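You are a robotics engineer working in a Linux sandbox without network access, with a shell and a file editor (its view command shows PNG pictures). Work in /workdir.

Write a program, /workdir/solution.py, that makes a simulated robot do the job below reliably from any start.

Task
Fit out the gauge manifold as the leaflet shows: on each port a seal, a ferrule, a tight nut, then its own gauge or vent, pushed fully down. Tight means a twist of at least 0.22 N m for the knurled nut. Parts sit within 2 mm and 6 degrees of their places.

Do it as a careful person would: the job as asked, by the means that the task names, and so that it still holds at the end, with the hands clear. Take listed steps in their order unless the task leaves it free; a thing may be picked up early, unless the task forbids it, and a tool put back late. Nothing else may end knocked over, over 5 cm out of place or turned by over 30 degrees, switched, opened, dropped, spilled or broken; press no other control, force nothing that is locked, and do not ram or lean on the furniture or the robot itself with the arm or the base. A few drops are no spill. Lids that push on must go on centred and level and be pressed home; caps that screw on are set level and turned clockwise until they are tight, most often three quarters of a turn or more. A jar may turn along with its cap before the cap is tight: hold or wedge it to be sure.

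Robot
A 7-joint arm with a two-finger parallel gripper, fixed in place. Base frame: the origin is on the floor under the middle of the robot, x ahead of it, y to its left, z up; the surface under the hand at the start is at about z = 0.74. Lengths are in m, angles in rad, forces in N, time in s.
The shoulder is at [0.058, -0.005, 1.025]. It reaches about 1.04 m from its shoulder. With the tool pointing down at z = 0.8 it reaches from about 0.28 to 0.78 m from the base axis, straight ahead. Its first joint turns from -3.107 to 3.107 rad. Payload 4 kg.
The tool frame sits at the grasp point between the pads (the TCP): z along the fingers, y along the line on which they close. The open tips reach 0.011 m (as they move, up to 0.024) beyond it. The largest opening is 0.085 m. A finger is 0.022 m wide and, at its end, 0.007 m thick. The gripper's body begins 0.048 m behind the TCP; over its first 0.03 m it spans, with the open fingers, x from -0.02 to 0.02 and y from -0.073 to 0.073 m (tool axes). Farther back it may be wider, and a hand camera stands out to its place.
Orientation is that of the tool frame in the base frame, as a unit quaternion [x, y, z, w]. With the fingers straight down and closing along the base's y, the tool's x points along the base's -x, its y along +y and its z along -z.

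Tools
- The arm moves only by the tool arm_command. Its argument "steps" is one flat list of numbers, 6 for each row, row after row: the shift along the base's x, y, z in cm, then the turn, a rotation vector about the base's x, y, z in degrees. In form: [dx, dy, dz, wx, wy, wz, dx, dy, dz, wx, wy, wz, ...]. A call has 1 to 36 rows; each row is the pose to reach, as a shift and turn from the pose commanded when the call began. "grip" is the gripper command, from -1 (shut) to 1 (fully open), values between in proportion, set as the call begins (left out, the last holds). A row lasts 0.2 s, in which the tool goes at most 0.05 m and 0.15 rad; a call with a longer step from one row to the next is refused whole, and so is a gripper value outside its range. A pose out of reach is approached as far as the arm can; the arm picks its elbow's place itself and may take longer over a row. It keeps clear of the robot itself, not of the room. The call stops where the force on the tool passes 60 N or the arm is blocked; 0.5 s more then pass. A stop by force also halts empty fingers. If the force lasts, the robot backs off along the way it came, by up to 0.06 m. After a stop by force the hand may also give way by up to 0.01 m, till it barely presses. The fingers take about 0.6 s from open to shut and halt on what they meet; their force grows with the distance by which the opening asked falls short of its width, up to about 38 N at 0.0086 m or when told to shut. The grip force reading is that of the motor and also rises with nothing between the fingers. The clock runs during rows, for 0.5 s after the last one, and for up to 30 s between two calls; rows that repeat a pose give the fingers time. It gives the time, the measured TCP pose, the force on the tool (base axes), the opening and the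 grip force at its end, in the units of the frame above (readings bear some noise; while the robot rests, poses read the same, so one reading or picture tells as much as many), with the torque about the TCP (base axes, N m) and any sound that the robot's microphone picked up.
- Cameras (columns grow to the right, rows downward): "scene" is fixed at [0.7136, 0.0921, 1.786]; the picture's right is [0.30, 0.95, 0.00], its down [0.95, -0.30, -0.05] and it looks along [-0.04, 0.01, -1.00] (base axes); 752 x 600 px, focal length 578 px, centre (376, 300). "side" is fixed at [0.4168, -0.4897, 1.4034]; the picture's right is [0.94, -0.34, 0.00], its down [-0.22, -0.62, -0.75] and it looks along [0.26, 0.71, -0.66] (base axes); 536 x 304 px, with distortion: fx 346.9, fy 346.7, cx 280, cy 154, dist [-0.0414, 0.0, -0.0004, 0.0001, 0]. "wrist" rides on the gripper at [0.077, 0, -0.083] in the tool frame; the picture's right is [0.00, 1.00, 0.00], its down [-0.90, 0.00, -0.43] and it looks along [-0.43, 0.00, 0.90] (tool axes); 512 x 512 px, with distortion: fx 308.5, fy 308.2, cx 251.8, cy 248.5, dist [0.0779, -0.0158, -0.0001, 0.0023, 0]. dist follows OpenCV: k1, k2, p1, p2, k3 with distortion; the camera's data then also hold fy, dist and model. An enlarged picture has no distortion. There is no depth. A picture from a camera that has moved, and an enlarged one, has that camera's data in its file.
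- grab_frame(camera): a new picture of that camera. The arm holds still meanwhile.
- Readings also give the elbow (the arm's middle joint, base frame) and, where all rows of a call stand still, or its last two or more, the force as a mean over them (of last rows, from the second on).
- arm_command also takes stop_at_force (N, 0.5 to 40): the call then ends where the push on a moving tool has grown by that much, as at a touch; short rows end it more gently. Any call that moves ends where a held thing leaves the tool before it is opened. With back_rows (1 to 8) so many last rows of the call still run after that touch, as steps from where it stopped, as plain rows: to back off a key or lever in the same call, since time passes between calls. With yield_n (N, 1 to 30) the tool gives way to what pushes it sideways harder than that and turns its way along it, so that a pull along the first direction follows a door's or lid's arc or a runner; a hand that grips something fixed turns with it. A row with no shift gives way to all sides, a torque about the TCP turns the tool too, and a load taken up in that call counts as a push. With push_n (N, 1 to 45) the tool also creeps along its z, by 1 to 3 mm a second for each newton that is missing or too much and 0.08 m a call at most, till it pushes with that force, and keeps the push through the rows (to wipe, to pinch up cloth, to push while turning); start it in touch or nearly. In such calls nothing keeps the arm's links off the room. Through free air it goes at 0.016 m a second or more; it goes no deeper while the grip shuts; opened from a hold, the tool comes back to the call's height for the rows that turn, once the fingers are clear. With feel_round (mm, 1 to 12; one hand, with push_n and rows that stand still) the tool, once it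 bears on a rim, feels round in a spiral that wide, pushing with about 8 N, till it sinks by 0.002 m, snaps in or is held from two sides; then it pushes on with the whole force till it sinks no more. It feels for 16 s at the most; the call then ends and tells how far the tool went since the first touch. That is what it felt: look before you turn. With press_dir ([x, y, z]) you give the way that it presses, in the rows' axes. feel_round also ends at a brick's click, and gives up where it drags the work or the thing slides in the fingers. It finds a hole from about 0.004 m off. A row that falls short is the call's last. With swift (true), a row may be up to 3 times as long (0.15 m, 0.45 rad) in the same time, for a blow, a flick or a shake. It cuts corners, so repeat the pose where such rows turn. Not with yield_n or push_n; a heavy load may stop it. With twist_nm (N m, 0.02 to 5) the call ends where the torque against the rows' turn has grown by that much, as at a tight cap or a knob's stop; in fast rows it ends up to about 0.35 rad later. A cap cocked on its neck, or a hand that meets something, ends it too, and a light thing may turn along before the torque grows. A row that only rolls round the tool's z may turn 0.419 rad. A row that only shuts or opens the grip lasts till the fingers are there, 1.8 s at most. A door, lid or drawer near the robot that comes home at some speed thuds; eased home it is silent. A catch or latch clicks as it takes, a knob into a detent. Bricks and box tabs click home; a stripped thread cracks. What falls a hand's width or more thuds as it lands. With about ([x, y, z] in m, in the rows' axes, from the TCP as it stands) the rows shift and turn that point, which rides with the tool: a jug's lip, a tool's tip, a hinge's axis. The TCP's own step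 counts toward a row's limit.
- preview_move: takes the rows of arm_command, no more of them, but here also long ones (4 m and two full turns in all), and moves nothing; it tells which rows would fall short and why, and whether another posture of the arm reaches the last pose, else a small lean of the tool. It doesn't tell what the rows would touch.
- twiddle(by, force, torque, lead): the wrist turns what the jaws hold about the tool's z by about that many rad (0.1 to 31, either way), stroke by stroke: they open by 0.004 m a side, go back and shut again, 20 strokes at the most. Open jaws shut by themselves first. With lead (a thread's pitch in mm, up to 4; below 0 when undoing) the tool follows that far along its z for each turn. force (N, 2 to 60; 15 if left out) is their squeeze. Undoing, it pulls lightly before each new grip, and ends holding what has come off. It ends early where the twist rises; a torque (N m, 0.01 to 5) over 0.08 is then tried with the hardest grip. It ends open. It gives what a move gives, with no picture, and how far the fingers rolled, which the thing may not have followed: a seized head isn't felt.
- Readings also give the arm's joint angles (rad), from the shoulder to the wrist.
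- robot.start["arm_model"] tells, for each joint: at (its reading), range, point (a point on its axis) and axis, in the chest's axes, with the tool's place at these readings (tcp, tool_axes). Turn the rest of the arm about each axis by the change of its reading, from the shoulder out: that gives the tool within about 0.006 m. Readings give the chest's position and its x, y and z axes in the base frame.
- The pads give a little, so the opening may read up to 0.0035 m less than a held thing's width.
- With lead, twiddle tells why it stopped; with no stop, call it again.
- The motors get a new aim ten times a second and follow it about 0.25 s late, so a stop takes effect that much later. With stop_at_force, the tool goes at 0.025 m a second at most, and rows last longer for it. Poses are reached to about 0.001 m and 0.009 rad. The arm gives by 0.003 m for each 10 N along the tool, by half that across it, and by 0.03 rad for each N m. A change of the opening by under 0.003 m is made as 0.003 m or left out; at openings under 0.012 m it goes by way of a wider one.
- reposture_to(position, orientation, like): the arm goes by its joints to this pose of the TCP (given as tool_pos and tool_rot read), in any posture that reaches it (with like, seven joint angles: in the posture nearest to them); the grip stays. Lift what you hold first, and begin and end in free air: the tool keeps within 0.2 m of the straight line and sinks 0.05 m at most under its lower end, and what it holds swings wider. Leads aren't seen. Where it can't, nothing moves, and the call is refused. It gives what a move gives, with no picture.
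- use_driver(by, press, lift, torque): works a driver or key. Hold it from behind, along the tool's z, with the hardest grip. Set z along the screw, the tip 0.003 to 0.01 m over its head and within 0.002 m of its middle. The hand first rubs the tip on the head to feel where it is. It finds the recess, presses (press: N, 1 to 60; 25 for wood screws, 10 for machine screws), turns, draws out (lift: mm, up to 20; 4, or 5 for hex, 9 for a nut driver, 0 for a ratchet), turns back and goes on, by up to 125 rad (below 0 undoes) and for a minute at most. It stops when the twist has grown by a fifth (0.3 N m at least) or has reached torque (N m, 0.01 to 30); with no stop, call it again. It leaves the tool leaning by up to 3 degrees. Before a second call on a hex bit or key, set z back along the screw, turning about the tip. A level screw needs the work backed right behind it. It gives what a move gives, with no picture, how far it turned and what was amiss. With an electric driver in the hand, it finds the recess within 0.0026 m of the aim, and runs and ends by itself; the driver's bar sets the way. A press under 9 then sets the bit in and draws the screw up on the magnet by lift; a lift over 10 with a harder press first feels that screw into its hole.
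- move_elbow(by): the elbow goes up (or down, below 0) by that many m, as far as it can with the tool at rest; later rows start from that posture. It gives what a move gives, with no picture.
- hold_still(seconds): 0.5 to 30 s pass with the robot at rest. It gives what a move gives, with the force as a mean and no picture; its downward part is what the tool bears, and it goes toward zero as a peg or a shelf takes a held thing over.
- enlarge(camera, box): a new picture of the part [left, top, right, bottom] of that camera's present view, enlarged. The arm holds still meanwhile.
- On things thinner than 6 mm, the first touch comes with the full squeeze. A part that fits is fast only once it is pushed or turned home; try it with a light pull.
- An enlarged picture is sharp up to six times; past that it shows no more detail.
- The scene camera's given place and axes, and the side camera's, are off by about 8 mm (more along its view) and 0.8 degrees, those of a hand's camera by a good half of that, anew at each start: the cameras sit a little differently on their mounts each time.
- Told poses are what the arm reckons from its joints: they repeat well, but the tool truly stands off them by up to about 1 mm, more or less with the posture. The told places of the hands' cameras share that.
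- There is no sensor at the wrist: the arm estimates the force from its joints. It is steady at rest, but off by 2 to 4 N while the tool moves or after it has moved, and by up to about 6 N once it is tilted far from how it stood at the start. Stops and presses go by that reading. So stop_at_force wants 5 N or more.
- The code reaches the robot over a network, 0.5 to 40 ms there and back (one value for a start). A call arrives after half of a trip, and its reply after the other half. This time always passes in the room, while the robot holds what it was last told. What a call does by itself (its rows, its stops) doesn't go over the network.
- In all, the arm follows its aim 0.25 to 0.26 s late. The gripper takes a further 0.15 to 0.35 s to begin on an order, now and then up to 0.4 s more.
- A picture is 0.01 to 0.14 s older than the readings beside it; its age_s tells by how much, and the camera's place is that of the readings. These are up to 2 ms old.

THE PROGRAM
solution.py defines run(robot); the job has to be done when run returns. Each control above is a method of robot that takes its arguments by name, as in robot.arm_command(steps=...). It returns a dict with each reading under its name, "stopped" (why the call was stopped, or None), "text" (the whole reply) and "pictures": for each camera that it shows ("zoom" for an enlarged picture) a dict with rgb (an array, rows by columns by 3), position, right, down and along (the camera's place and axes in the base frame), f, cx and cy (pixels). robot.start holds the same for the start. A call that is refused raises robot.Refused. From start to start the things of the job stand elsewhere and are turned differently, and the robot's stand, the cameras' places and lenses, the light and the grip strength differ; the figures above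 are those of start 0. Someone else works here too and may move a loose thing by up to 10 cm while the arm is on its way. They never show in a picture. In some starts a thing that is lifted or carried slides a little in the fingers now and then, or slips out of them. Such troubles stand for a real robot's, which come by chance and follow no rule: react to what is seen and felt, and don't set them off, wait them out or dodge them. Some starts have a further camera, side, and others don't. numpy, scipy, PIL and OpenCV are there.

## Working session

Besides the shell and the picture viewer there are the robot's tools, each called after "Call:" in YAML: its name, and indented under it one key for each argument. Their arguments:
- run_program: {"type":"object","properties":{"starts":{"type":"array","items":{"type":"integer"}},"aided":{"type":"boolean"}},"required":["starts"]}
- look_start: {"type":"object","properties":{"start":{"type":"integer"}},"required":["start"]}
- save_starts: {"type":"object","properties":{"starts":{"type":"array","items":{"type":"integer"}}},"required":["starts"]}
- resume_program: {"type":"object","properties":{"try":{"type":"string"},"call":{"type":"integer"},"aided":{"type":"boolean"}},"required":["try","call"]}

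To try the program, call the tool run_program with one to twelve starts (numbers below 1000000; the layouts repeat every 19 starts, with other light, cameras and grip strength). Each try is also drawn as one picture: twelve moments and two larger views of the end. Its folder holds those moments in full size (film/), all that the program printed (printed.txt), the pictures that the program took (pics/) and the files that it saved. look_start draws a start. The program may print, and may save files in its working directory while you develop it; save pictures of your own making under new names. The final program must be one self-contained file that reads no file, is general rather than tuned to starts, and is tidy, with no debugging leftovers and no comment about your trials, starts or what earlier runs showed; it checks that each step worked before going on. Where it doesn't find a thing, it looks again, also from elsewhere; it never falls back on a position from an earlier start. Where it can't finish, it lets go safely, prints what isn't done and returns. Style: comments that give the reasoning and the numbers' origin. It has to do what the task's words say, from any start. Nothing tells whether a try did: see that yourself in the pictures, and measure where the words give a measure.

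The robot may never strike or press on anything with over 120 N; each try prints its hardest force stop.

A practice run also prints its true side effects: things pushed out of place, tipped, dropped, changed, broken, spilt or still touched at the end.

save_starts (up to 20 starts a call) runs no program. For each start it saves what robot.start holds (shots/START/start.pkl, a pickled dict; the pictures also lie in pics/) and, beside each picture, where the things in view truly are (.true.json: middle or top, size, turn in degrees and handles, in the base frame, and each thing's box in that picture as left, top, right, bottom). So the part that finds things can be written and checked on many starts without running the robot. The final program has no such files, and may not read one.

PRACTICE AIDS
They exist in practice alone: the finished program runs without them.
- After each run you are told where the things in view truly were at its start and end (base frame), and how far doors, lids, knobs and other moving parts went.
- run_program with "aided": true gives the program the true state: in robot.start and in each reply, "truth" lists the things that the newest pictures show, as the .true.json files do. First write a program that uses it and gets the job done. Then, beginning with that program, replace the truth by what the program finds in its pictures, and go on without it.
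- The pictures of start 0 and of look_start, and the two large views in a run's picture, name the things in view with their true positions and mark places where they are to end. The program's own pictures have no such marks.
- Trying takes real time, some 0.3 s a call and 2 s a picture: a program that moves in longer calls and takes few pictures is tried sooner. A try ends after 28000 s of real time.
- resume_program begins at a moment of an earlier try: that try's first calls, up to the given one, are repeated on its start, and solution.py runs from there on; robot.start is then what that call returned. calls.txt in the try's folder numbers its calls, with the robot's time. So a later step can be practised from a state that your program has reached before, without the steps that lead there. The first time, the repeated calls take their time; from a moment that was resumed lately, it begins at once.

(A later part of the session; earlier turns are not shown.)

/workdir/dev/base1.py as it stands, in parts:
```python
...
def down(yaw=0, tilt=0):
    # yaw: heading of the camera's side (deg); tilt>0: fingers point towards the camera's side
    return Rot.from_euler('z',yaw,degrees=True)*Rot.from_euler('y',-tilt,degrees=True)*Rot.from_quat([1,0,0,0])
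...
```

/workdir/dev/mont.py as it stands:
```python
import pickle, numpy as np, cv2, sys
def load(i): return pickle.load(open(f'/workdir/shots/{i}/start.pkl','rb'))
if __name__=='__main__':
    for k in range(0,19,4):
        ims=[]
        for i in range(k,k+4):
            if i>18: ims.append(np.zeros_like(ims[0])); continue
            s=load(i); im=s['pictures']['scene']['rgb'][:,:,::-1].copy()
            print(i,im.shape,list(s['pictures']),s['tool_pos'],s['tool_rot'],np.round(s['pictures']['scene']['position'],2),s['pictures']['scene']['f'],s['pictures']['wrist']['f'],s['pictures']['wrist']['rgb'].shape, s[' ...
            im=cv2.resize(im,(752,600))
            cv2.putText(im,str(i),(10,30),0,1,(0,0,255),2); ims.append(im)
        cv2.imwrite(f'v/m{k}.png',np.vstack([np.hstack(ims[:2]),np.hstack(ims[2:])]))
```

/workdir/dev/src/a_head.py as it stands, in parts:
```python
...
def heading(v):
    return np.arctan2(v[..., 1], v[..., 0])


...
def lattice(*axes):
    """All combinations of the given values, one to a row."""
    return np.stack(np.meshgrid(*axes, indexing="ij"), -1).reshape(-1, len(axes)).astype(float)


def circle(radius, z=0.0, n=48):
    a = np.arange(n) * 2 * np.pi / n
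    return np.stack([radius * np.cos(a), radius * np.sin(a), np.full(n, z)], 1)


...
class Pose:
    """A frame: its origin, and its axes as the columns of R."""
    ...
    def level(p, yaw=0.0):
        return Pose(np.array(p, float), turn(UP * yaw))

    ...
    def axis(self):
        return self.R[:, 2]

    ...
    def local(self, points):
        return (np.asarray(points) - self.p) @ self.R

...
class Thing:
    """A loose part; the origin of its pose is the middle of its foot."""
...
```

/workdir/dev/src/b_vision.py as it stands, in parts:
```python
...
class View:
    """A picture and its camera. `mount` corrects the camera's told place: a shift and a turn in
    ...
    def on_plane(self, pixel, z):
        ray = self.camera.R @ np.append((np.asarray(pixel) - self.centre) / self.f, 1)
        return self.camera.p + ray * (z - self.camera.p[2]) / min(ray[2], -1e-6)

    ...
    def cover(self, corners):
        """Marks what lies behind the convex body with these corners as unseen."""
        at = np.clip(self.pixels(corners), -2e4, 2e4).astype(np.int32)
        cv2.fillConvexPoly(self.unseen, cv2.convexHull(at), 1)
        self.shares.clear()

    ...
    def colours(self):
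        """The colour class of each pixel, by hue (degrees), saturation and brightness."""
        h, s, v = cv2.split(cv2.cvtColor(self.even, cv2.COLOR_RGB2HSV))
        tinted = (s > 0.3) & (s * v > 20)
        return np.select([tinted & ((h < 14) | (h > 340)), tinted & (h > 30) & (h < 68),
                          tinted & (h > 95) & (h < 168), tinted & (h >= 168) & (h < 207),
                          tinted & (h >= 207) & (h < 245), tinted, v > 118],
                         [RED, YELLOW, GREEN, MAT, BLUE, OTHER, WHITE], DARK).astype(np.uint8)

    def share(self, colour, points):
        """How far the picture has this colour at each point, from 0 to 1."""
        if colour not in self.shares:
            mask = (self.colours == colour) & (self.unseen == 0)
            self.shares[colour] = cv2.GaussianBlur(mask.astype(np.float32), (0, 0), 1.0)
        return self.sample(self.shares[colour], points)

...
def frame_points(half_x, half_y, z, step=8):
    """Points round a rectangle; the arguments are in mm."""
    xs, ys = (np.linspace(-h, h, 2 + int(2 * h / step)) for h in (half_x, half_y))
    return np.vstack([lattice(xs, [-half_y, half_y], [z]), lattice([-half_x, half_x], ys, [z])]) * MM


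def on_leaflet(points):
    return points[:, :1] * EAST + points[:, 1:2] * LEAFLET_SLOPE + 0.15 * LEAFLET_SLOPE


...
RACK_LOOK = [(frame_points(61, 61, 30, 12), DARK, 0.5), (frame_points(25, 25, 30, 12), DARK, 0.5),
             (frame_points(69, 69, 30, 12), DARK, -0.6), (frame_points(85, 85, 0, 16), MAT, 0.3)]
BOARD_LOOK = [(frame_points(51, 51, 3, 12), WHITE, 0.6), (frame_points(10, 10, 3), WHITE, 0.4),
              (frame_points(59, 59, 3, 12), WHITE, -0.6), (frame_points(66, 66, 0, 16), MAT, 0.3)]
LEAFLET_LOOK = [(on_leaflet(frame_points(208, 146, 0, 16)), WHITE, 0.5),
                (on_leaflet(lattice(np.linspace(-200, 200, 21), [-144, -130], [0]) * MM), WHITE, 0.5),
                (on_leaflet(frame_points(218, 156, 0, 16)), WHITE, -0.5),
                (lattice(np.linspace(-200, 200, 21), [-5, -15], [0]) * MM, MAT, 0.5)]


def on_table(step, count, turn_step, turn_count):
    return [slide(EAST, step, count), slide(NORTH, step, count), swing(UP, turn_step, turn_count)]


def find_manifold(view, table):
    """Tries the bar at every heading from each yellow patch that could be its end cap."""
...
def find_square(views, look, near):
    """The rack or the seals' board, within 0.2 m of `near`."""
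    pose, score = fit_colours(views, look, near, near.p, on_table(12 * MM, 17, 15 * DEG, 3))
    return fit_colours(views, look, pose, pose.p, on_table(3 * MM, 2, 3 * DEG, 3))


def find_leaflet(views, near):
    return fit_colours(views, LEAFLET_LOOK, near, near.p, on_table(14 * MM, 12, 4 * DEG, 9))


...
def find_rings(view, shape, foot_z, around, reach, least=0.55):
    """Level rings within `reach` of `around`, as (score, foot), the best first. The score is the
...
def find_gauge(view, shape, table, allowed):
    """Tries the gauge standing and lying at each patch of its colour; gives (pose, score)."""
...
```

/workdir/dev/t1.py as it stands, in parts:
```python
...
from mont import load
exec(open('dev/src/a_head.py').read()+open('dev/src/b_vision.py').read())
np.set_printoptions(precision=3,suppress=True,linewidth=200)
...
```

View /workdir/v/a.png

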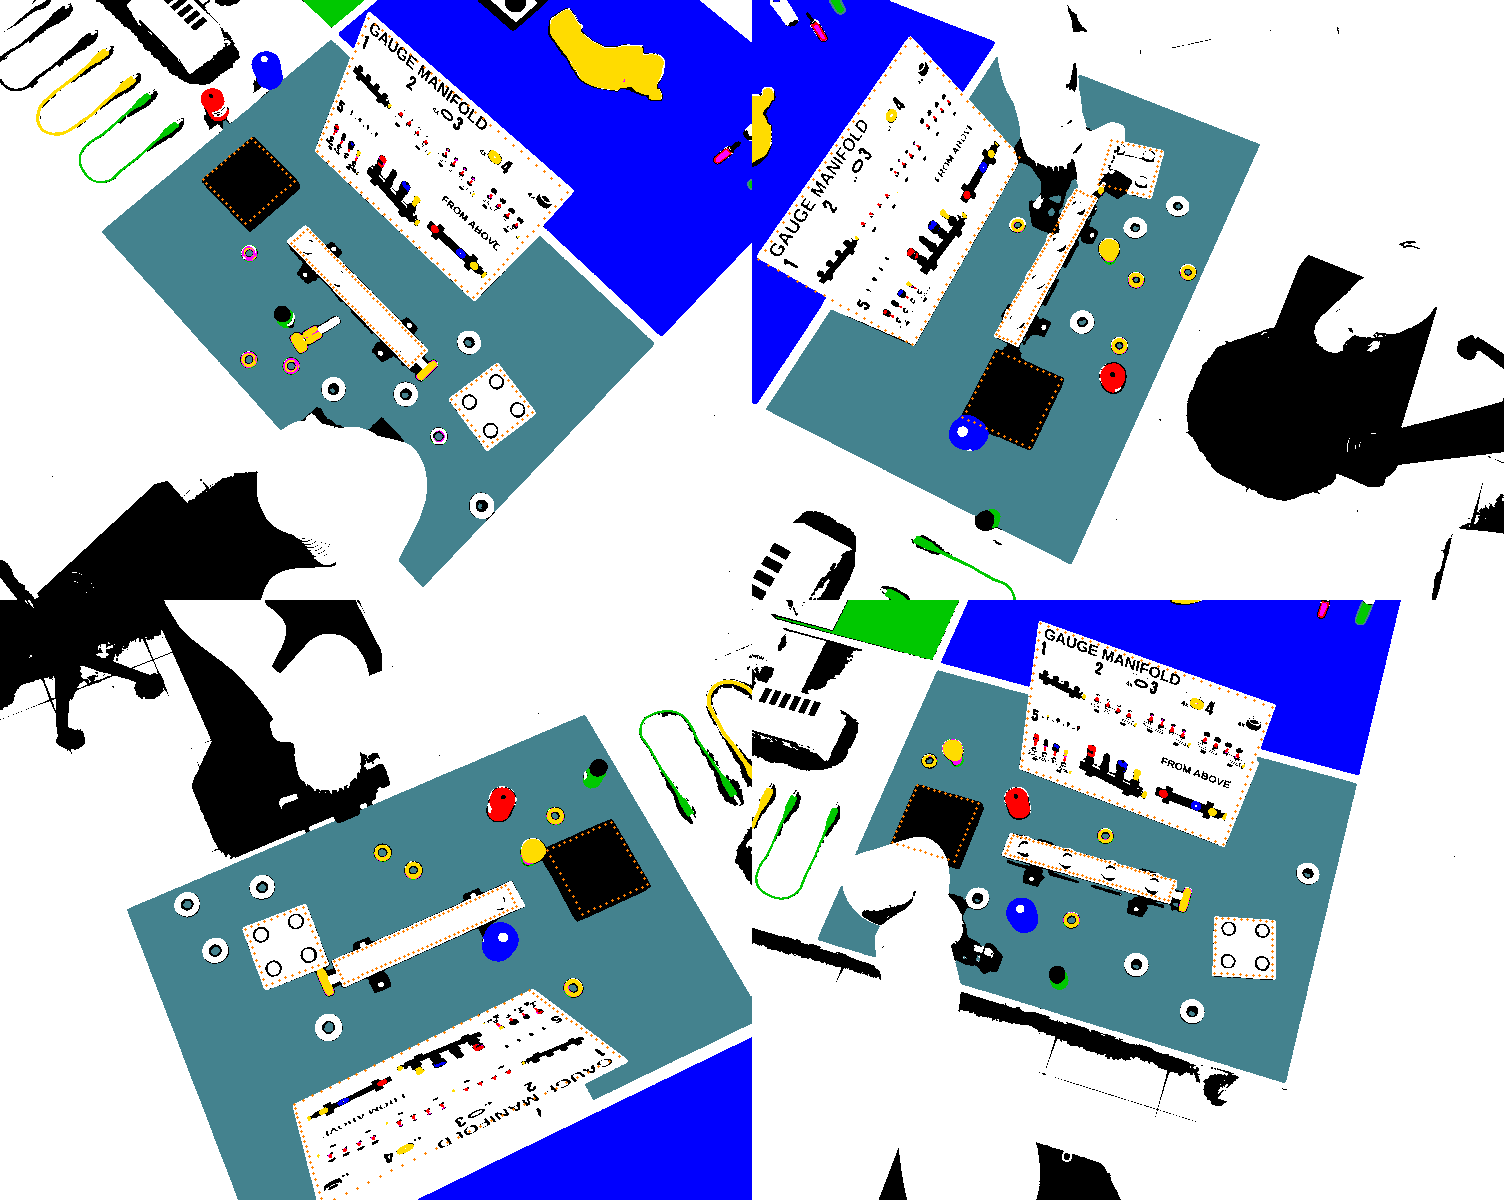

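```bash
cd /workdir; python3 - <<'E'
s=open('dev/src/b_vision.py').read()
s=s.replace("tinted & (h > 30) & (h < 68)","tinted & (h > 22) & (h < 68)")
a=s.index("LEAFLET_LOOK = "); b=s.index("def on_table")
s=s[:a]+'''LEAFLET_LOOK = [(on_leaflet(frame_points(208, 146, 0, 16)), WHITE, 0.5),
                (on_leaflet(frame_points(218, 156, 0, 16)), WHITE, -0.3),
                (on_leaflet(lattice([-260, -240, -225, -216, 216, 225, 240, 260],
                                    [-140, -110, -80, -50], [0]) * MM), WHITE, -0.3),
                (on_leaflet(lattice(np.linspace(-200, 200, 21), [-144, -130], [0]) * MM), WHITE, 0.5),
                (lattice(np.linspace(-200, 200, 21), [-5, -15], [0]) * MM, MAT, 0.4)]


'''+s[b:]
open('dev/src/b_vision.py','w').write(s)
E
cat > dev/src/c_world.py <<'E'

# ------------------------------------------------------------------------------------- bench

def block(pose, centre, half, top, rounding=0.0, owner=None):
    """An obstacle as seen from above: a rectangle with rounded corners, solid from `top` down.
    `centre` and `half` (mm) are in the frame `pose`; `top` (mm) is over its origin."""
    x, y, _ = pose(np.append(centre, 0) * MM)
    return (x, y, pose.yaw, half[0] * MM, half[1] * MM, rounding * MM, pose.p[2] + top * MM), owner


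def box_corners(pose, low, high):
    return pose(lattice(*zip(low, high)) * MM)


def part_corners(shape, pose):
    return pose(np.vstack([circle(r + MM, z, 12) for r, z in shape.outline]))


class Bench:
    """What is known of the table: the furniture, the loose parts and what each port holds."""

    def __init__(self, manifold):
        self.manifold = manifold
        self.ports = list(manifold(PORT_FEET))
        self.rack = self.board = self.leaflet = None
        self.things = []
        self.fitted = [[] for _ in PORT_FEET]

    @property
    def table(self):
        return self.manifold.p[2]

    def loose(self, shape):
        return [thing for thing in self.things if thing.shape is shape]

    def wanted(self, shape):
        """How many parts of this kind are not yet on the manifold."""
        return (len(self.ports) if shape in RINGS else 1) - sum(shape in f for f in self.fitted)

    def part_blocks(self, thing):
        """Gauges stand on thin stems and fall at a touch, so they get 3 mm more room."""
        shape, pose = thing.shape, thing.pose
        size, tall = shape.radius / MM, shape.height / MM
        if shape in RINGS:
            rise = (tall * abs(pose.axis[2]) / 2 + size * np.hypot(*pose.axis[:2]))
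            return [block(Pose.level(thing.middle), (0, 0), (0, 0), rise, size, thing)]
        if thing.upright:
            shoulder = max(z for r, z in shape.outline if r > 0.012) / MM
            return [block(pose, (0, 0), (0, 0), shoulder + 3, size + 3, thing),
                    block(pose, (0, 0), (0, 0), tall + 3, 10, thing)]
        along = Pose.level([*pose.p[:2], self.table], heading(pose.axis))
        return [block(along, (21, 0), (21, 10), size + 11, 1, thing),
                block(along, ((tall + 42) / 2, 0), ((tall - 42) / 2, size), 2 * size, 1, thing)]

    def blocks(self):
        """All obstacles, each with the loose thing or the port that it belongs to, if any."""
        m = self.manifold
        found = [block(m, (0, 0), (155, 22.5), 56), block(m, (-169, 0), (14, 22.5), 56)]
        for x in (-99, 99):   # the brackets, and their bolt heads
            found += [block(m, (x, 0), (16, 64), 6), block(m, (x, 0), (0, 53), 12, 6)]
        for i, (foot, fitted) in enumerate(zip(self.ports, self.fitted)):
            at = Pose.level(foot)
            found.append(block(at, (0, 0), (0, 0), *((35, 20.5) if NUT in fitted else (27, 17)), owner=i))
            found += [b for shape in fitted if shape in GAUGES
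                      for b in ((row, i) for row, _ in self.part_blocks(Thing(shape, at)))]
        if self.rack:
            found.append(block(self.rack, (0, 0), (65, 65), 32, 2))
        if self.board:
            found.append(block(self.board, (0, 0), (55, 55), 3, 1))
            found += [block(self.board, (0, y), (46, 6), 15, owner=self.board) for y in (-30, 30)]
        if self.leaflet:   # its slope as a flight of steps, with 12 mm to spare: it stands loose
            for y, z in np.linspace(0, 300, 16)[1:, None] * LEAFLET_SLOPE[1:]:
                found.append(block(self.leaflet, (0, y + 15), (215, 22), z + 5, 12))
        return found + [b for thing in self.things for b in self.part_blocks(thing)]

    def clearance(self, points, radii=0.0, ignore=()):
        """The least distance of spheres (..., n, 3) from the obstacles; below 0 they overlap."""
        rows = np.array([row for row, owner in self.blocks() if not any(owner is i for i in ignore)
                         and not (isinstance(owner, int) and owner in ignore)], np.float32)
        points = points.astype(np.float32)
        least = np.full(points.shape[:-2], np.inf)
        low, high = (f(points.reshape(-1, 3), 0) for f in (np.min, np.max))
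        for x, y, yaw, half_x, half_y, rounding, top in rows:
            size = np.hypot(half_x, half_y) + rounding + np.max(radii) + 0.03
            if top < low[2] - np.max(radii) - 0.03 or np.any(np.maximum(low[:2] - (x, y), (x, y) - high[:2]) > size):
                continue
            dx, dy = points[..., 0] - x, points[..., 1] - y
            u = np.abs(dx * np.cos(yaw) + dy * np.sin(yaw)) - half_x
            v = np.abs(dy * np.cos(yaw) - dx * np.sin(yaw)) - half_y
            side = np.hypot(np.maximum(u, 0), np.maximum(v, 0)) + np.minimum(np.maximum(u, v), 0) - rounding
            over = points[..., 2] - top
            distance = np.hypot(np.maximum(side, 0), np.maximum(over, 0)) + np.minimum(np.maximum(side, over), 0)
            least = np.minimum(least, (distance - radii).min(-1))
        return least

    def may_hold_part(self, point):
        """Within the arm's reach, off the manifold and this side of the leaflet."""
        x, y, _ = self.manifold.local(point)
        if not 0.25 < gap(point, 0) < 1.15 or (-0.19 < x < 0.16 and abs(y) < 0.028):
            return False
        if self.leaflet is None:
            return True
        x, y, _ = self.leaflet.local(point)
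        return y < 0 or (abs(x) > 0.22 and y < 0.12)

    def cover_furniture(self, view):
        view.cover(box_corners(self.manifold, (-184, -23, 0), (156, 23, 57)))
        for foot, fitted in zip(self.ports, self.fitted):
            view.cover(box_corners(Pose.level(foot, self.manifold.yaw), (-19, -19, 0), (19, 19, 31)))
            for shape in set(fitted) & set(GAUGES):
                view.cover(part_corners(shape, Pose.level(foot)))
        if self.rack:
            view.cover(box_corners(self.rack, (-65, -65, 0), (65, 65, 30)))
        if self.leaflet:
            face = self.leaflet(on_leaflet(frame_points(215, 152, 0, 10)))
            face = face[view.camera.local(face)[:, 2] > 0.02]
            if len(face):
                view.cover(face)

    def on_board(self, point):
        return self.board is not None and np.abs(self.board.local(point)[:2]).max() < 0.05

    def spot(self, view):
        """The loose parts in a picture, as (score, thing)."""
        found = []
        for shape in GAUGES:
            if self.wanted(shape):
                pose, score = find_gauge(view, shape, self.table, self.may_hold_part)
                if score > 0.42:
                    found.append((score, Thing(shape, pose)))
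        self.cover_furniture(view)
        for _, thing in found:
            view.cover(part_corners(thing.shape, thing.pose))
        centre = view.on_plane(np.array(view.rgb.shape[1::-1]) / 2, self.table)
        reach = min(0.55, np.linalg.norm(centre - view.camera.p) * max(view.rgb.shape) / 2 / view.f * 1.2)
        for shape in RINGS:
            if not self.wanted(shape):
                continue
            rings = [ring for ring in find_rings(view, shape, self.table, centre, reach)
                     if self.may_hold_part(ring[1]) and not self.on_board(ring[1])]
            if shape is SEAL:   # dark rings abound in a room, so only those on the mat count
                rings = [ring for ring in rings if view.share(MAT, ring[1] + circle(0.02)).mean() > 0.4]
                if self.board:
                    rings += [ring for ring in find_rings(view, shape, self.table + RIDGE_TOP, self.board.p, 0.06)
                              if self.on_board(ring[1])]
            found += [(score, Thing(shape, Pose.level(foot))) for score, foot in rings]
        return found

    def update(self, view):
        """Takes in a picture. A part is struck off only where bare mat or board shows in its place."""
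        found = self.spot(view)
        for thing in list(self.things):
            face = thing.pose(circle(0.85 * thing.shape.radius, thing.shape.grip_at, 16))
            bare = view.share(WHITE if self.on_board(thing.middle) else MAT, face).mean() > 0.85
            if bare or any(new.shape is thing.shape and (new.shape in GAUGES or gap(new.middle, thing.middle) < 0.02)
                           for _, new in found):
                self.things.remove(thing)
        self.things = [thing for _, thing in sorted(found, key=lambda f: -f[0])] + self.things

E
cat > dev/t2.py <<'E'
import sys,json,time,pickle; sys.path.insert(0,'dev')
from mont import load
exec(''.join(open('dev/src/%s.py'%n).read() for n in ('a_head','b_vision','c_world')))
np.set_printoptions(precision=3,suppress=True,linewidth=200)
NAME={'rubber seal':SEAL,'brass ferrule':FERRULE,'knurled nut':NUT,**{g.name:g for g in GAUGES}}
S={}
for i in map(int,sys.argv[1:]):
    t0=time.time(); v=View(load(i)['pictures']['scene']); m=find_manifold(v,0.74)
    if m is None: continue
    b=Bench(m); b.rack,_=find_square([v],RACK_LOOK,m*Pose.level([0.3,0,0])); b.board,_=find_square([v],BOARD_LOOK,m*Pose.level([-0.28,0,0]))
    b.leaflet,ls=find_leaflet([v],m*Pose.level([0,-0.22,0],np.pi))
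    t1=time.time(); F=b.spot(v); t2=time.time()
    T=json.load(open(f'shots/{i}/pics/000_scene.true.json'))['things']; T=[t for t in T if t['name'] in NAME]
    used=set(); msg=[]
    for sc,th in F:
        c=[(gap(np.array(t['centre']),th.middle),k) for k,t in enumerate(T) if NAME[t['name']] is th.shape and k not in used]
        d,k=min(c,default=(9,0))
        if d<0.045 and (T[k]['tilt']<20)==th.upright: used.add(k); S.setdefault(th.shape.name,[]).append(sc)
        else: msg.append('FALSE %s %.2f %s up=%s'%(th.shape.name,sc,th.middle,th.upright))
    msg+=['miss %s %s'%(t['name'],t['centre']) for k,t in enumerate(T) if k not in used]
    print(i,'%.1fs'%(t2-t1),'leaf',m.local(b.leaflet.p)[:2],'%.2f'%ls,msg)
for k,x in S.items(): print(k,np.percentile(x,[0,5,25,50,100]))
E
python3 dev/t2.py $(seq 0 56)
```

```text
0 1.2s leaf [-0.079 -0.191] 1.08 []
1 1.2s leaf [ 0.007 -0.176] 1.00 []
2 1.1s leaf [ 0.06  -0.153] 1.36 ['FALSE seal 0.56 [ 0.568 -0.078  0.742] up=True']
3 1.5s leaf [-0.041 -0.164] 1.34 []
4 1.2s leaf [ 0.015 -0.171] 1.30 ['FALSE seal 0.68 [0.709 0.042 0.742] up=True', 'miss rubber seal [0.52, -0.19, 0.757]']
5 1.2s leaf [ 0.007 -0.15 ] 1.24 ['FALSE seal 0.74 [0.758 0.592 0.742] up=True', 'FALSE seal 0.69 [0.614 0.692 0.742] up=True', 'miss brass ferrule [0.674, 0.223, 0.745]']
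6 1.2s leaf [-0.021 -0.148] 1.27 []
7 0.8s leaf [-0.066 -0.157] 1.30 ['miss brass ferrule [0.715, 0.207, 0.745]']
8 1.4s leaf [-0.09  -0.172] 1.27 []
9 1.5s leaf [-0.042 -0.196] 1.24 ['FALSE cold cathode gauge 0.78 [0.908 0.46  0.765] up=False', 'FALSE seal 0.70 [0.773 0.15  0.742] up=True', 'FALSE seal 0.64 [0.759 0.291 0.742] up=True', 'miss cold cathode gauge [0.869, 0.441, 0.795]']
10 0.8s leaf [-0.01 -0.15] 1.30 ['miss brass ferrule [0.77, 0.057, 0.745]']
11 1.3s leaf [-0.058 -0.183] 1.24 ['FALSE seal 0.56 [0.393 0.303 0.742] up=True']
12 1.6s leaf [ 0.091 -0.166] 1.31 ['FALSE seal 0.57 [0.706 0.174 0.742] up=True']
13 1.3s leaf [ 0.063 -0.159] 1.26 ['FALSE cold cathode gauge 0.78 [0.807 0.493 0.765] up=False', 'FALSE seal 0.71 [0.537 0.478 0.742] up=True', 'FALSE seal 0.67 [0.759 0.217 0.742] up=True', 'miss cold cathode gauge [0.776, 0.462, 0.795]']
14 1.5s leaf [-0.085 -0.151] 1.35 ['FALSE cold cathode gauge 0.75 [0.783 0.157 0.765] up=False', 'FALSE thermal gauge 0.67 [0.548 0.266 0.76 ] up=False', 'FALSE seal 0.63 [0.581 0.352 0.742] up=True', 'FALSE seal 0.61 [0.852 0.238 0.742] up=True', 'miss thermal gauge [0.545, 0.254, 0.794]', 'miss cold cathode gauge [0.749, 0.149, 0.795]']
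15 1.0s leaf [-0.09  -0.138] 1.18 ['FALSE cold cathode gauge 0.75 [0.788 0.313 0.765] up=False', 'miss cold cathode gauge [0.755, 0.302, 0.795]']
16 1.1s leaf [-0.089 -0.159] 1.19 []
17 0.9s leaf [ 0.102 -0.161] 1.20 ['FALSE seal 0.67 [0.695 0.032 0.742] up=True', 'FALSE seal 0.58 [ 0.455 -0.048  0.742] up=True']
18 0.9s leaf [ 0.032 -0.19 ] 1.15 ['FALSE vent fitting 0.46 [0.707 0.149 0.753] up=False', 'FALSE seal 0.59 [0.822 0.428 0.742] up=True', 'miss brass ferrule [0.473, 0.198, 0.745]', 'miss vent fitting [0.722, 0.137, 0.786]', 'miss knurled nut [0.507, 0.058, 0.749]']
19 1.1s leaf [-0.052 -0.188] 1.34 ['miss brass ferrule [0.728, 0.135, 0.745]']
20 1.7s leaf [-0.036 -0.177] 1.31 ['FALSE cold cathode gauge 0.75 [0.643 0.471 0.765] up=False', 'FALSE nut 0.60 [0.613 0.077 0.749] up=True', 'miss cold cathode gauge [0.625, 0.462, 0.795]']
21 1.1s leaf [ 0.066 -0.153] 1.27 ['FALSE thermal gauge 0.73 [0.708 0.665 0.76 ] up=False', 'miss thermal gauge [0.691, 0.646, 0.794]']
22 1.3s leaf [-0.039 -0.165] 1.22 ['FALSE seal 0.65 [ 0.426 -0.603  0.742] up=True']
23 1.4s leaf [ 0.013 -0.166] 1.27 ['miss rubber seal [0.579, -0.179, 0.757]', 'miss rubber seal [0.568, -0.12, 0.757]', 'miss knurled nut [0.682, -0.07, 0.749]']
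24 1.5s leaf [ 0.004 -0.148] 1.31 ['miss brass ferrule [0.674, 0.223, 0.745]', 'miss knurled nut [0.517, -0.073, 0.749]']
25 1.3s leaf [-0.023 -0.152] 1.29 ['FALSE nut 0.56 [0.577 0.222 0.749] up=True']
26 1.2s leaf [-0.065 -0.16 ] 1.25 []
27 1.4s leaf [-0.09  -0.174] 1.19 ['FALSE seal 0.60 [ 0.618 -0.321  0.742] up=True', 'FALSE seal 0.55 [ 0.696 -0.285  0.742] up=True', 'FALSE seal 0.55 [0.863 0.03  0.742] up=True']
28 1.2s leaf [-0.032 -0.192] 1.33 ['FALSE seal 0.58 [0.767 0.306 0.742] up=True']
29 1.3s leaf [-0.009 -0.155] 1.35 ['FALSE seal 0.61 [0.821 0.432 0.742] up=True', 'FALSE seal 0.56 [0.768 0.061 0.742] up=True', 'miss brass ferrule [0.53, 0.326, 0.745]']
30 1.0s leaf [-0.065 -0.18 ] 1.30 []
31 1.1s leaf [ 0.091 -0.163] 1.35 []
32 1.2s leaf [ 0.059 -0.158] 1.37 []
33 1.3s leaf [-0.089 -0.146] 1.24 []
34 1.2s leaf [-0.092 -0.142] 1.18 ['FALSE cold cathode gauge 0.75 [0.779 0.292 0.765] up=False', 'FALSE seal 0.68 [ 0.545 -0.056  0.742] up=True', 'miss brass ferrule [0.766, 0.221, 0.745]', 'miss cold cathode gauge [0.755, 0.302, 0.795]']
35 1.1s leaf [-0.086 -0.156] 1.28 ['FALSE thermocouple gauge 0.58 [0.667 0.099 0.792] up=True', 'miss thermocouple gauge [0.544, 0.392, 0.793]']
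36 1.1s leaf [ 0.096 -0.161] 1.35 []
37 1.2s leaf [ 0.035 -0.19 ] 1.32 ['FALSE seal 0.60 [0.808 0.412 0.742] up=True']
38 1.4s leaf [-0.058 -0.19 ] 1.22 ['miss brass ferrule [0.728, 0.135, 0.745]']
39 1.3s leaf [-0.034 -0.172] 1.27 []
40 1.5s leaf [ 0.061 -0.15 ] 1.30 ['FALSE thermal gauge 0.74 [0.675 0.64  0.76 ] up=False', 'miss thermal gauge [0.691, 0.646, 0.794]']
42 1.1s leaf [ 0.014 -0.164] 1.31 []
43 1.7s leaf [ 0.008 -0.152] 1.28 ['FALSE nut 0.56 [0.595 0.679 0.749] up=True', 'miss brass ferrule [0.674, 0.223, 0.745]', 'miss knurled nut [0.517, -0.073, 0.749]']
44 1.8s leaf [-0.028 -0.148] 1.37 ['FALSE seal 0.55 [0.715 0.369 0.742] up=True', 'miss brass ferrule [0.583, 0.217, 0.745]', 'miss knurled nut [0.526, -0.117, 0.749]']
45 1.7s leaf [-0.066 -0.16 ] 1.23 ['FALSE seal 0.58 [0.699 0.21  0.742] up=True']
46 1.4s leaf [-0.09  -0.174] 1.17 ['FALSE seal 0.65 [ 0.703 -0.27   0.742] up=True', 'FALSE seal 0.58 [0.871 0.046 0.742] up=True', 'FALSE seal 0.57 [ 0.626 -0.306  0.742] up=True']
47 1.0s leaf [-0.035 -0.194] 1.22 ['FALSE cold cathode gauge 0.72 [0.901 0.435 0.765] up=False', 'FALSE nut 0.55 [ 0.605 -0.003  0.749] up=True', 'miss cold cathode gauge [0.869, 0.441, 0.795]']
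48 1.4s leaf [-0.012 -0.153] 1.34 []
49 1.3s leaf [-0.062 -0.177] 1.21 ['FALSE seal 0.59 [0.396 0.305 0.742] up=True', 'FALSE nut 0.68 [0.317 0.03  0.749] up=True']
50 1.7s leaf [ 0.092 -0.163] 1.28 ['FALSE vent fitting 0.85 [0.343 0.622 0.786] up=True', 'miss vent fitting [0.344, 0.621, 0.754]']
51 1.1s leaf [ 0.065 -0.163] 1.26 ['FALSE cold cathode gauge 0.77 [0.785 0.479 0.765] up=False', 'FALSE seal 0.58 [0.775 0.225 0.742] up=True', 'miss cold cathode gauge [0.776, 0.462, 0.795]']
52 1.3s leaf [-0.093 -0.145] 1.31 []
53 1.1s leaf [-0.088 -0.138] 1.26 ['FALSE cold cathode gauge 0.71 [0.753 0.322 0.765] up=False', 'FALSE thermal gauge 0.73 [0.642 0.553 0.76 ] up=False', 'FALSE nut 0.67 [0.555 0.095 0.749] up=True', 'FALSE nut 0.67 [ 0.541 -0.055  0.749] up=True', 'miss thermal gauge [0.64, 0.527, 0.794]', 'miss cold cathode gauge [0.755, 0.303, 0.795]']
54 1.0s leaf [-0.091 -0.16 ] 1.27 ['miss brass ferrule [0.684, 0.231, 0.745]']
55 1.3s leaf [ 0.102 -0.157] 1.16 ['FALSE seal 0.76 [0.681 0.024 0.742] up=True', 'FALSE seal 0.62 [0.534 0.044 0.742] up=True']
56 1.0s leaf [ 0.033 -0.188] 1.21 []
vent fitting [0.759 0.825 0.905 0.945 0.992]
cold cathode gauge [0.749 0.813 0.856 0.874 0.906]
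thermocouple gauge [0.552 0.615 0.757 0.806 0.881]
thermal gauge [0.735 0.773 0.837 0.861 0.919]
seal [0.851 1.232 1.303 1.341 1.442]
ferrule [0.561 0.681 0.958 1.149 1.404]
nut [0.861 1.405 1.5   1.5   1.5  ]
```

```bash
cd /workdir; python3 - <<'E'
import sys; sys.path.insert(0,'dev')
from mont import load
import numpy as np
print({tuple(load(i)['chest position']) for i in range(57)}, {tuple(load(i)['arm_model']['point'][0]) for i in range(57)}, {tuple(sorted(load(i)['pictures']['scene'])) for i in range(57)})
print({(round(load(i)['pictures']['wrist']['cx']),round(load(i)['pictures']['wrist']['cy']),load(i)['pictures']['wrist']['f']) for i in range(57)})
from scipy.spatial.transform import Rotation as R
for i in range(0,57,8):
    s=load(i); print(R.from_quat(s['tool_rot']).inv().apply(s['pictures']['wrist']['position']-np.array(s['tool_pos'])).round(4), R.from_quat(s['tool_rot']).inv().apply(s['pictures']['wrist']['along']).round(3))
E
grep -h -i "stopped\|preview\|short" runs/0*/printed.txt | cut -c1-330 | sort | uniq | head -20; cat dev/e4.py | head -30
```

```text
{(-0.0, 0.0, 1.0247), (0.0001, -0.0002, 1.0247), (-0.0001, -0.0002, 1.0249), (-0.0002, 0.0001, 1.0249), (0.0001, -0.0001, 1.025), (-0.0002, -0.0001, 1.0247), (0.0001, 0.0001, 1.0247), (0.0002, -0.0001, 1.0248), (-0.0, 0.0002, 1.0248), (-0.0001, -0.0001, 1.0247), (0.0001, -0.0, 1.0248), (0.0, -0.0, 1.0246), (-0.0001, 0.0, 1.025), (-0.0001, 0.0001, 1.0249), (-0.0001, 0.0002, 1.0247), (0.0, -0.0, 1.025), (-0.0, 0.0001, 1.0248), (0.0001, -0.0, 1.0247), (-0.0001, 0.0, 1.0249), (0.0001, 0.0001, 1.025), (-0.0, -0.0001, 1.025), (0.0001, -0.0001, 1.0248), (-0.0001, 0.0001, 1.0248), (0.0, -0.0, 1.0249), (-0.0, 0.0001, 1.0247), (0.0001, -0.0002, 1.0249), (-0.0001, -0.0, 1.0248), (0.0, -0.0001, 1.0248), (0.0001, -0.0001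, 1.0247), (-0.0001, 0.0001, 1.0247), (-0.0001, -0.0001, 1.0249), (0.0001, 0.0, 1.025), (-0.0, -0.0, 1.0248), (0.0002, 0.0, 1.0249), (0.0001, -0.0002, 1.0248), (0.0001, 0.0, 1.0249), (-0.0001, -0.0, 1.0247), (0.0001, 0.0001, 1.0248), (0.0, -0.0002, 1.025), (0.0001, -0.0001, 1.0246), (-0.0001, -0.0001, 1.0248), (-0.0003, -0.0, 1.0247)} {(0.06, 0.0, -0.1284)} {('age_s', 'along', 'cx', 'cy', 'down', 'f', 'position', 'rgb', 'right')}
{(252, 248, 308.5)}
[ 0.0776 -0.0001 -0.0832] [-0.43  -0.     0.903]
[ 0.0767  0.0002 -0.0833] [-0.43   0.     0.903]
[ 0.0772  0.0004 -0.083 ] [-0.432  0.001  0.902]
[ 0.077   0.0004 -0.0831] [-0.431 -0.     0.902]
[ 0.0768  0.0004 -0.0834] [-0.428 -0.001  0.904]
[ 0.0771  0.0005 -0.083 ] [-0.43   0.001  0.903]
[ 0.0762  0.0002 -0.0835] [-0.431  0.001  0.903]
[ 0.0762  0.0002 -0.0836] [-0.429 -0.001  0.903]
0 6 -0.11 -2.2 -35.9 (0.817, 136.0) ['stopped in row 4: the torque grew by the amount asked; the commanded pose is now the measured one']
0 8 -0.17 -0.8 -52.0 (0.817, 122.0) ['stopped in row 4: the torque grew by the amount asked; the commanded pose is now the measured one']
0 9 -0.09 -1.1 -55.9 (0.817, 120.0) ['stopped in row 3: the torque grew by the amount asked; the commanded pose is now the measured one']
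0.15 187.6 -0.19 35.0 ([0.685, 0.04, 0.817], -178.0, 0, [0.808, 0.826]) ['mean force: [-0.57, 0.57, -1.33]', 'fingers rolled: 0.035', 'strokes: 2', 'stopped: the twist at the wrist rose to the torque asked for']
0.25 201.7 -0.14 18.8 ([0.685, 0.04, 0.817], 166.0, 0, [0.808, 0.826]) ['mean force: [-0.84, -0.03, 0.17]', 'fingers rolled: 0.367', 'strokes: 2', 'stopped: the twist at the wrist rose to the torque asked for']
0.3 216.1 0.05 26.2 ([0.685, 0.04, 0.817], 151.0, 0, [0.808, 0.826]) ['mean force: [0.82, 1.02, -1.92]', 'fingers rolled: 0.209', 'strokes: 2', 'stopped: the twist at the wrist rose to the torque asked for']
0.35 230.0 0.08 34.3 ([0.685, 0.04, 0.817], 136.0, 0, [0.808, 0.826]) ['mean force: [-1.47, -0.12, -2.33]', 'fingers rolled: 0.035', 'strokes: 2', 'stopped: the twist at the wrist rose to the torque asked for']
0.45 244.9 -0.01 21.2 ([0.685, 0.04, 0.817], 124.0, 0, [0.808, 0.826]) ['mean force: [0.63, 0.8, -1.79]', 'fingers rolled: 0.192', 'strokes: 2', 'stopped: the twist at the wrist rose to the torque asked for']
2 1 -0.22 -2.0 25.0 (0.817, 63.0) ['stopped in row 4: the torque grew by the amount asked; the commanded pose is now the measured one']
2 6 -0.04 -2.2 -27.3 (0.817, 55.0) ['stopped in row 3: the torque grew by the amount asked; the commanded pose is now the measured one']
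2.31 times; it has an f, cx and cy of its own dict_keys(['stopped', 'text', '2.31 times; it has an f, cx and cy of its own', 'truth', 'pictures']) {'position': array([0.7136, 0.0921, 1.786 ]), 'right': array([0.3022, 0.9532, 0.    ]), 'down': array([ 0.9522, -0.3019, -0.0468]), 'along': array([-0.0447,  0.0142, -0.9989]), 'f': 1
chest axes: [[1.0, 0.0, 0.0001], [0.0, 1.0, 0.0], [-0.0001, 0.0, 1.0]] ['stopped', 'text', 'time_s', 'tool_pos', 'tool_rot', 'ft_force', 'moment', 'width', 'gripper_force', 'joint angles', 'elbow', "joints allow a turn about the tool's z of", 'chest position', 'chest axes', 'truth', 'pictures'] []
chest axes: [[1.0, 0.0, 0.0], [0.0, 1.0, 0.0], [0.0, 0.0, 1.0]] ['stopped', 'text', 'time_s', 'tool_pos', 'tool_rot', 'ft_force', 'moment', 'width', 'gripper_force', 'joint angles', 'elbow', "joints allow a turn about the tool's z of", 'chest position', 'chest axes', 'truth', 'pictures'] []
dict_keys(['stopped', 'text', 'time_s', 'tool_pos', 'tool_rot', 'ft_force', 'moment', 'width', 'gripper_force', 'joint angles', 'elbow', 'chest position', 'chest axes', '2.98 times; it has an f, cx and cy of its own', 'truth', 'pictures', 'arm_model'])
dict_keys(['stopped', 'text', 'time_s', 'tool_pos', 'tool_rot', 'ft_force', 'moment', 'width', 'gripper_force', 'joint angles', 'elbow', 'chest position', 'chest axes', 'truth', 'pictures', 'arm_model'])
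go [ 0.55 -0.03  0.76] [0.55, -0.0304, 0.7632] F [0.9, 0.7, -0.9] M [0.0, 0.28, -0.08] w 0.028 0.0 q [-0.094, 0.791, -0.049, 1.691, 0.059, 0.661, -0.126] stopped in row 20: the force on the tool changed by as much as was asked; the commanded pose now lies on the row's line, as far along as the tool got
go [0.585 0.206 0.825] [0.5855, 0.2056, 0.8299] F [-0.7, 0.3, -1.2] M [0.15, 0.11, 0.03] w 0.0392 37.9 q [0.365, 0.808, -0.014, 1.356, 0.014, 0.977, -0.387] stopped in row 13: the force on the tool changed by as much as was asked; the commanded pose now lies on the row's line, as far along as the tool got
go [0.6839 0.0404 0.8256] [0.6843, 0.0408, 0.8371] F [0.3, 1.0, -0.3] M [0.06, 0.16, 0.07] w 0.0408 38.1 q [0.04, 0.935, -0.059, 1.058, 0.059, 1.148, -0.099] stopped in row 19: the force on the tool changed by as much as was asked; the commanded pose now lies on the row's line, as far along as the tool got
go [0.6839 0.0404 0.8336] [0.6851, 0.0406, 0.8417] F [1.1, 1.0, 1.3] M [0.07, 0.18, -0.07] w 0.0269 18.3 q [0.026, 0.935, -0.08, 1.044, 0.066, 1.166, -0.096] stopped in row 10: the force on the tool changed by as much as was asked; the commanded pose now lies on the row's line, as far along as the tool got
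stopped in row 20: the force on the tool changed by as much as was asked; the commanded pose now lies on the row's line, as far along as the tool got
def run(robot):
    a=A(robot)
    a.go([0.55,0.1,1.0],down(100,0),quiet=True); a.go([0.6,0.0,1.0],down(0,0),quiet=True)
    def shot(tag):
        p=robot.start['pictures']['scene']; q=a.p-a.R.as_matrix()[:,2]*0.13-p['position']; z=q@p['along']; u=p['cx']+p['f']*(q@p['right'])/z; v=p['cy']+p['f']*(q@p['down'])/z
        a.snap('scene',[int(u-140),int(v-140),int(u+140),int(v+140)],tag)
    a.go([0.75,0.1,1.1],down(0,90)); 
    for w in (0.085,0.05,0.02): a.grip(w); shot('hand')
    a.go([0.75,0.1,1.1],Rot.from_euler('x',90,degrees=True)*down(0,90)); shot('hand')
    a.go([0.75,0.1,1.1],down(0,90),quiet=True); a.go([0.6,0.0,1.0],down(0,0),quiet=True,grip=1)
    for P in ([0.55,-0.1,1.0],[0.55,0.15,1.0],[0.55,0.4,1.0],[0.55,0.15,1.15]):
        a.go(P,down(np.degrees(np.arctan2(P[1],P[0])),25)); a.snap('wrist',[0,0,512,512],'survey')
    a.go([0.6,-0.25,0.9],down(40,70)); a.snap('wrist',[0,0,512,512],'leaflet')
    a.go([0.85,-0.25,0.9],down(60,70)); a.snap('wrist',[0,0,512,512],'leaflet')
    a.go([0.6,-0.25,1.0],down(0,25)); a.go([0.6,0.4,1.0],down(20,25)); a.lookat([0.69,0.47,0.77],0.2,20,50); a.snap('wrist',[0,0,512,512],'rack')
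    a.save()
```

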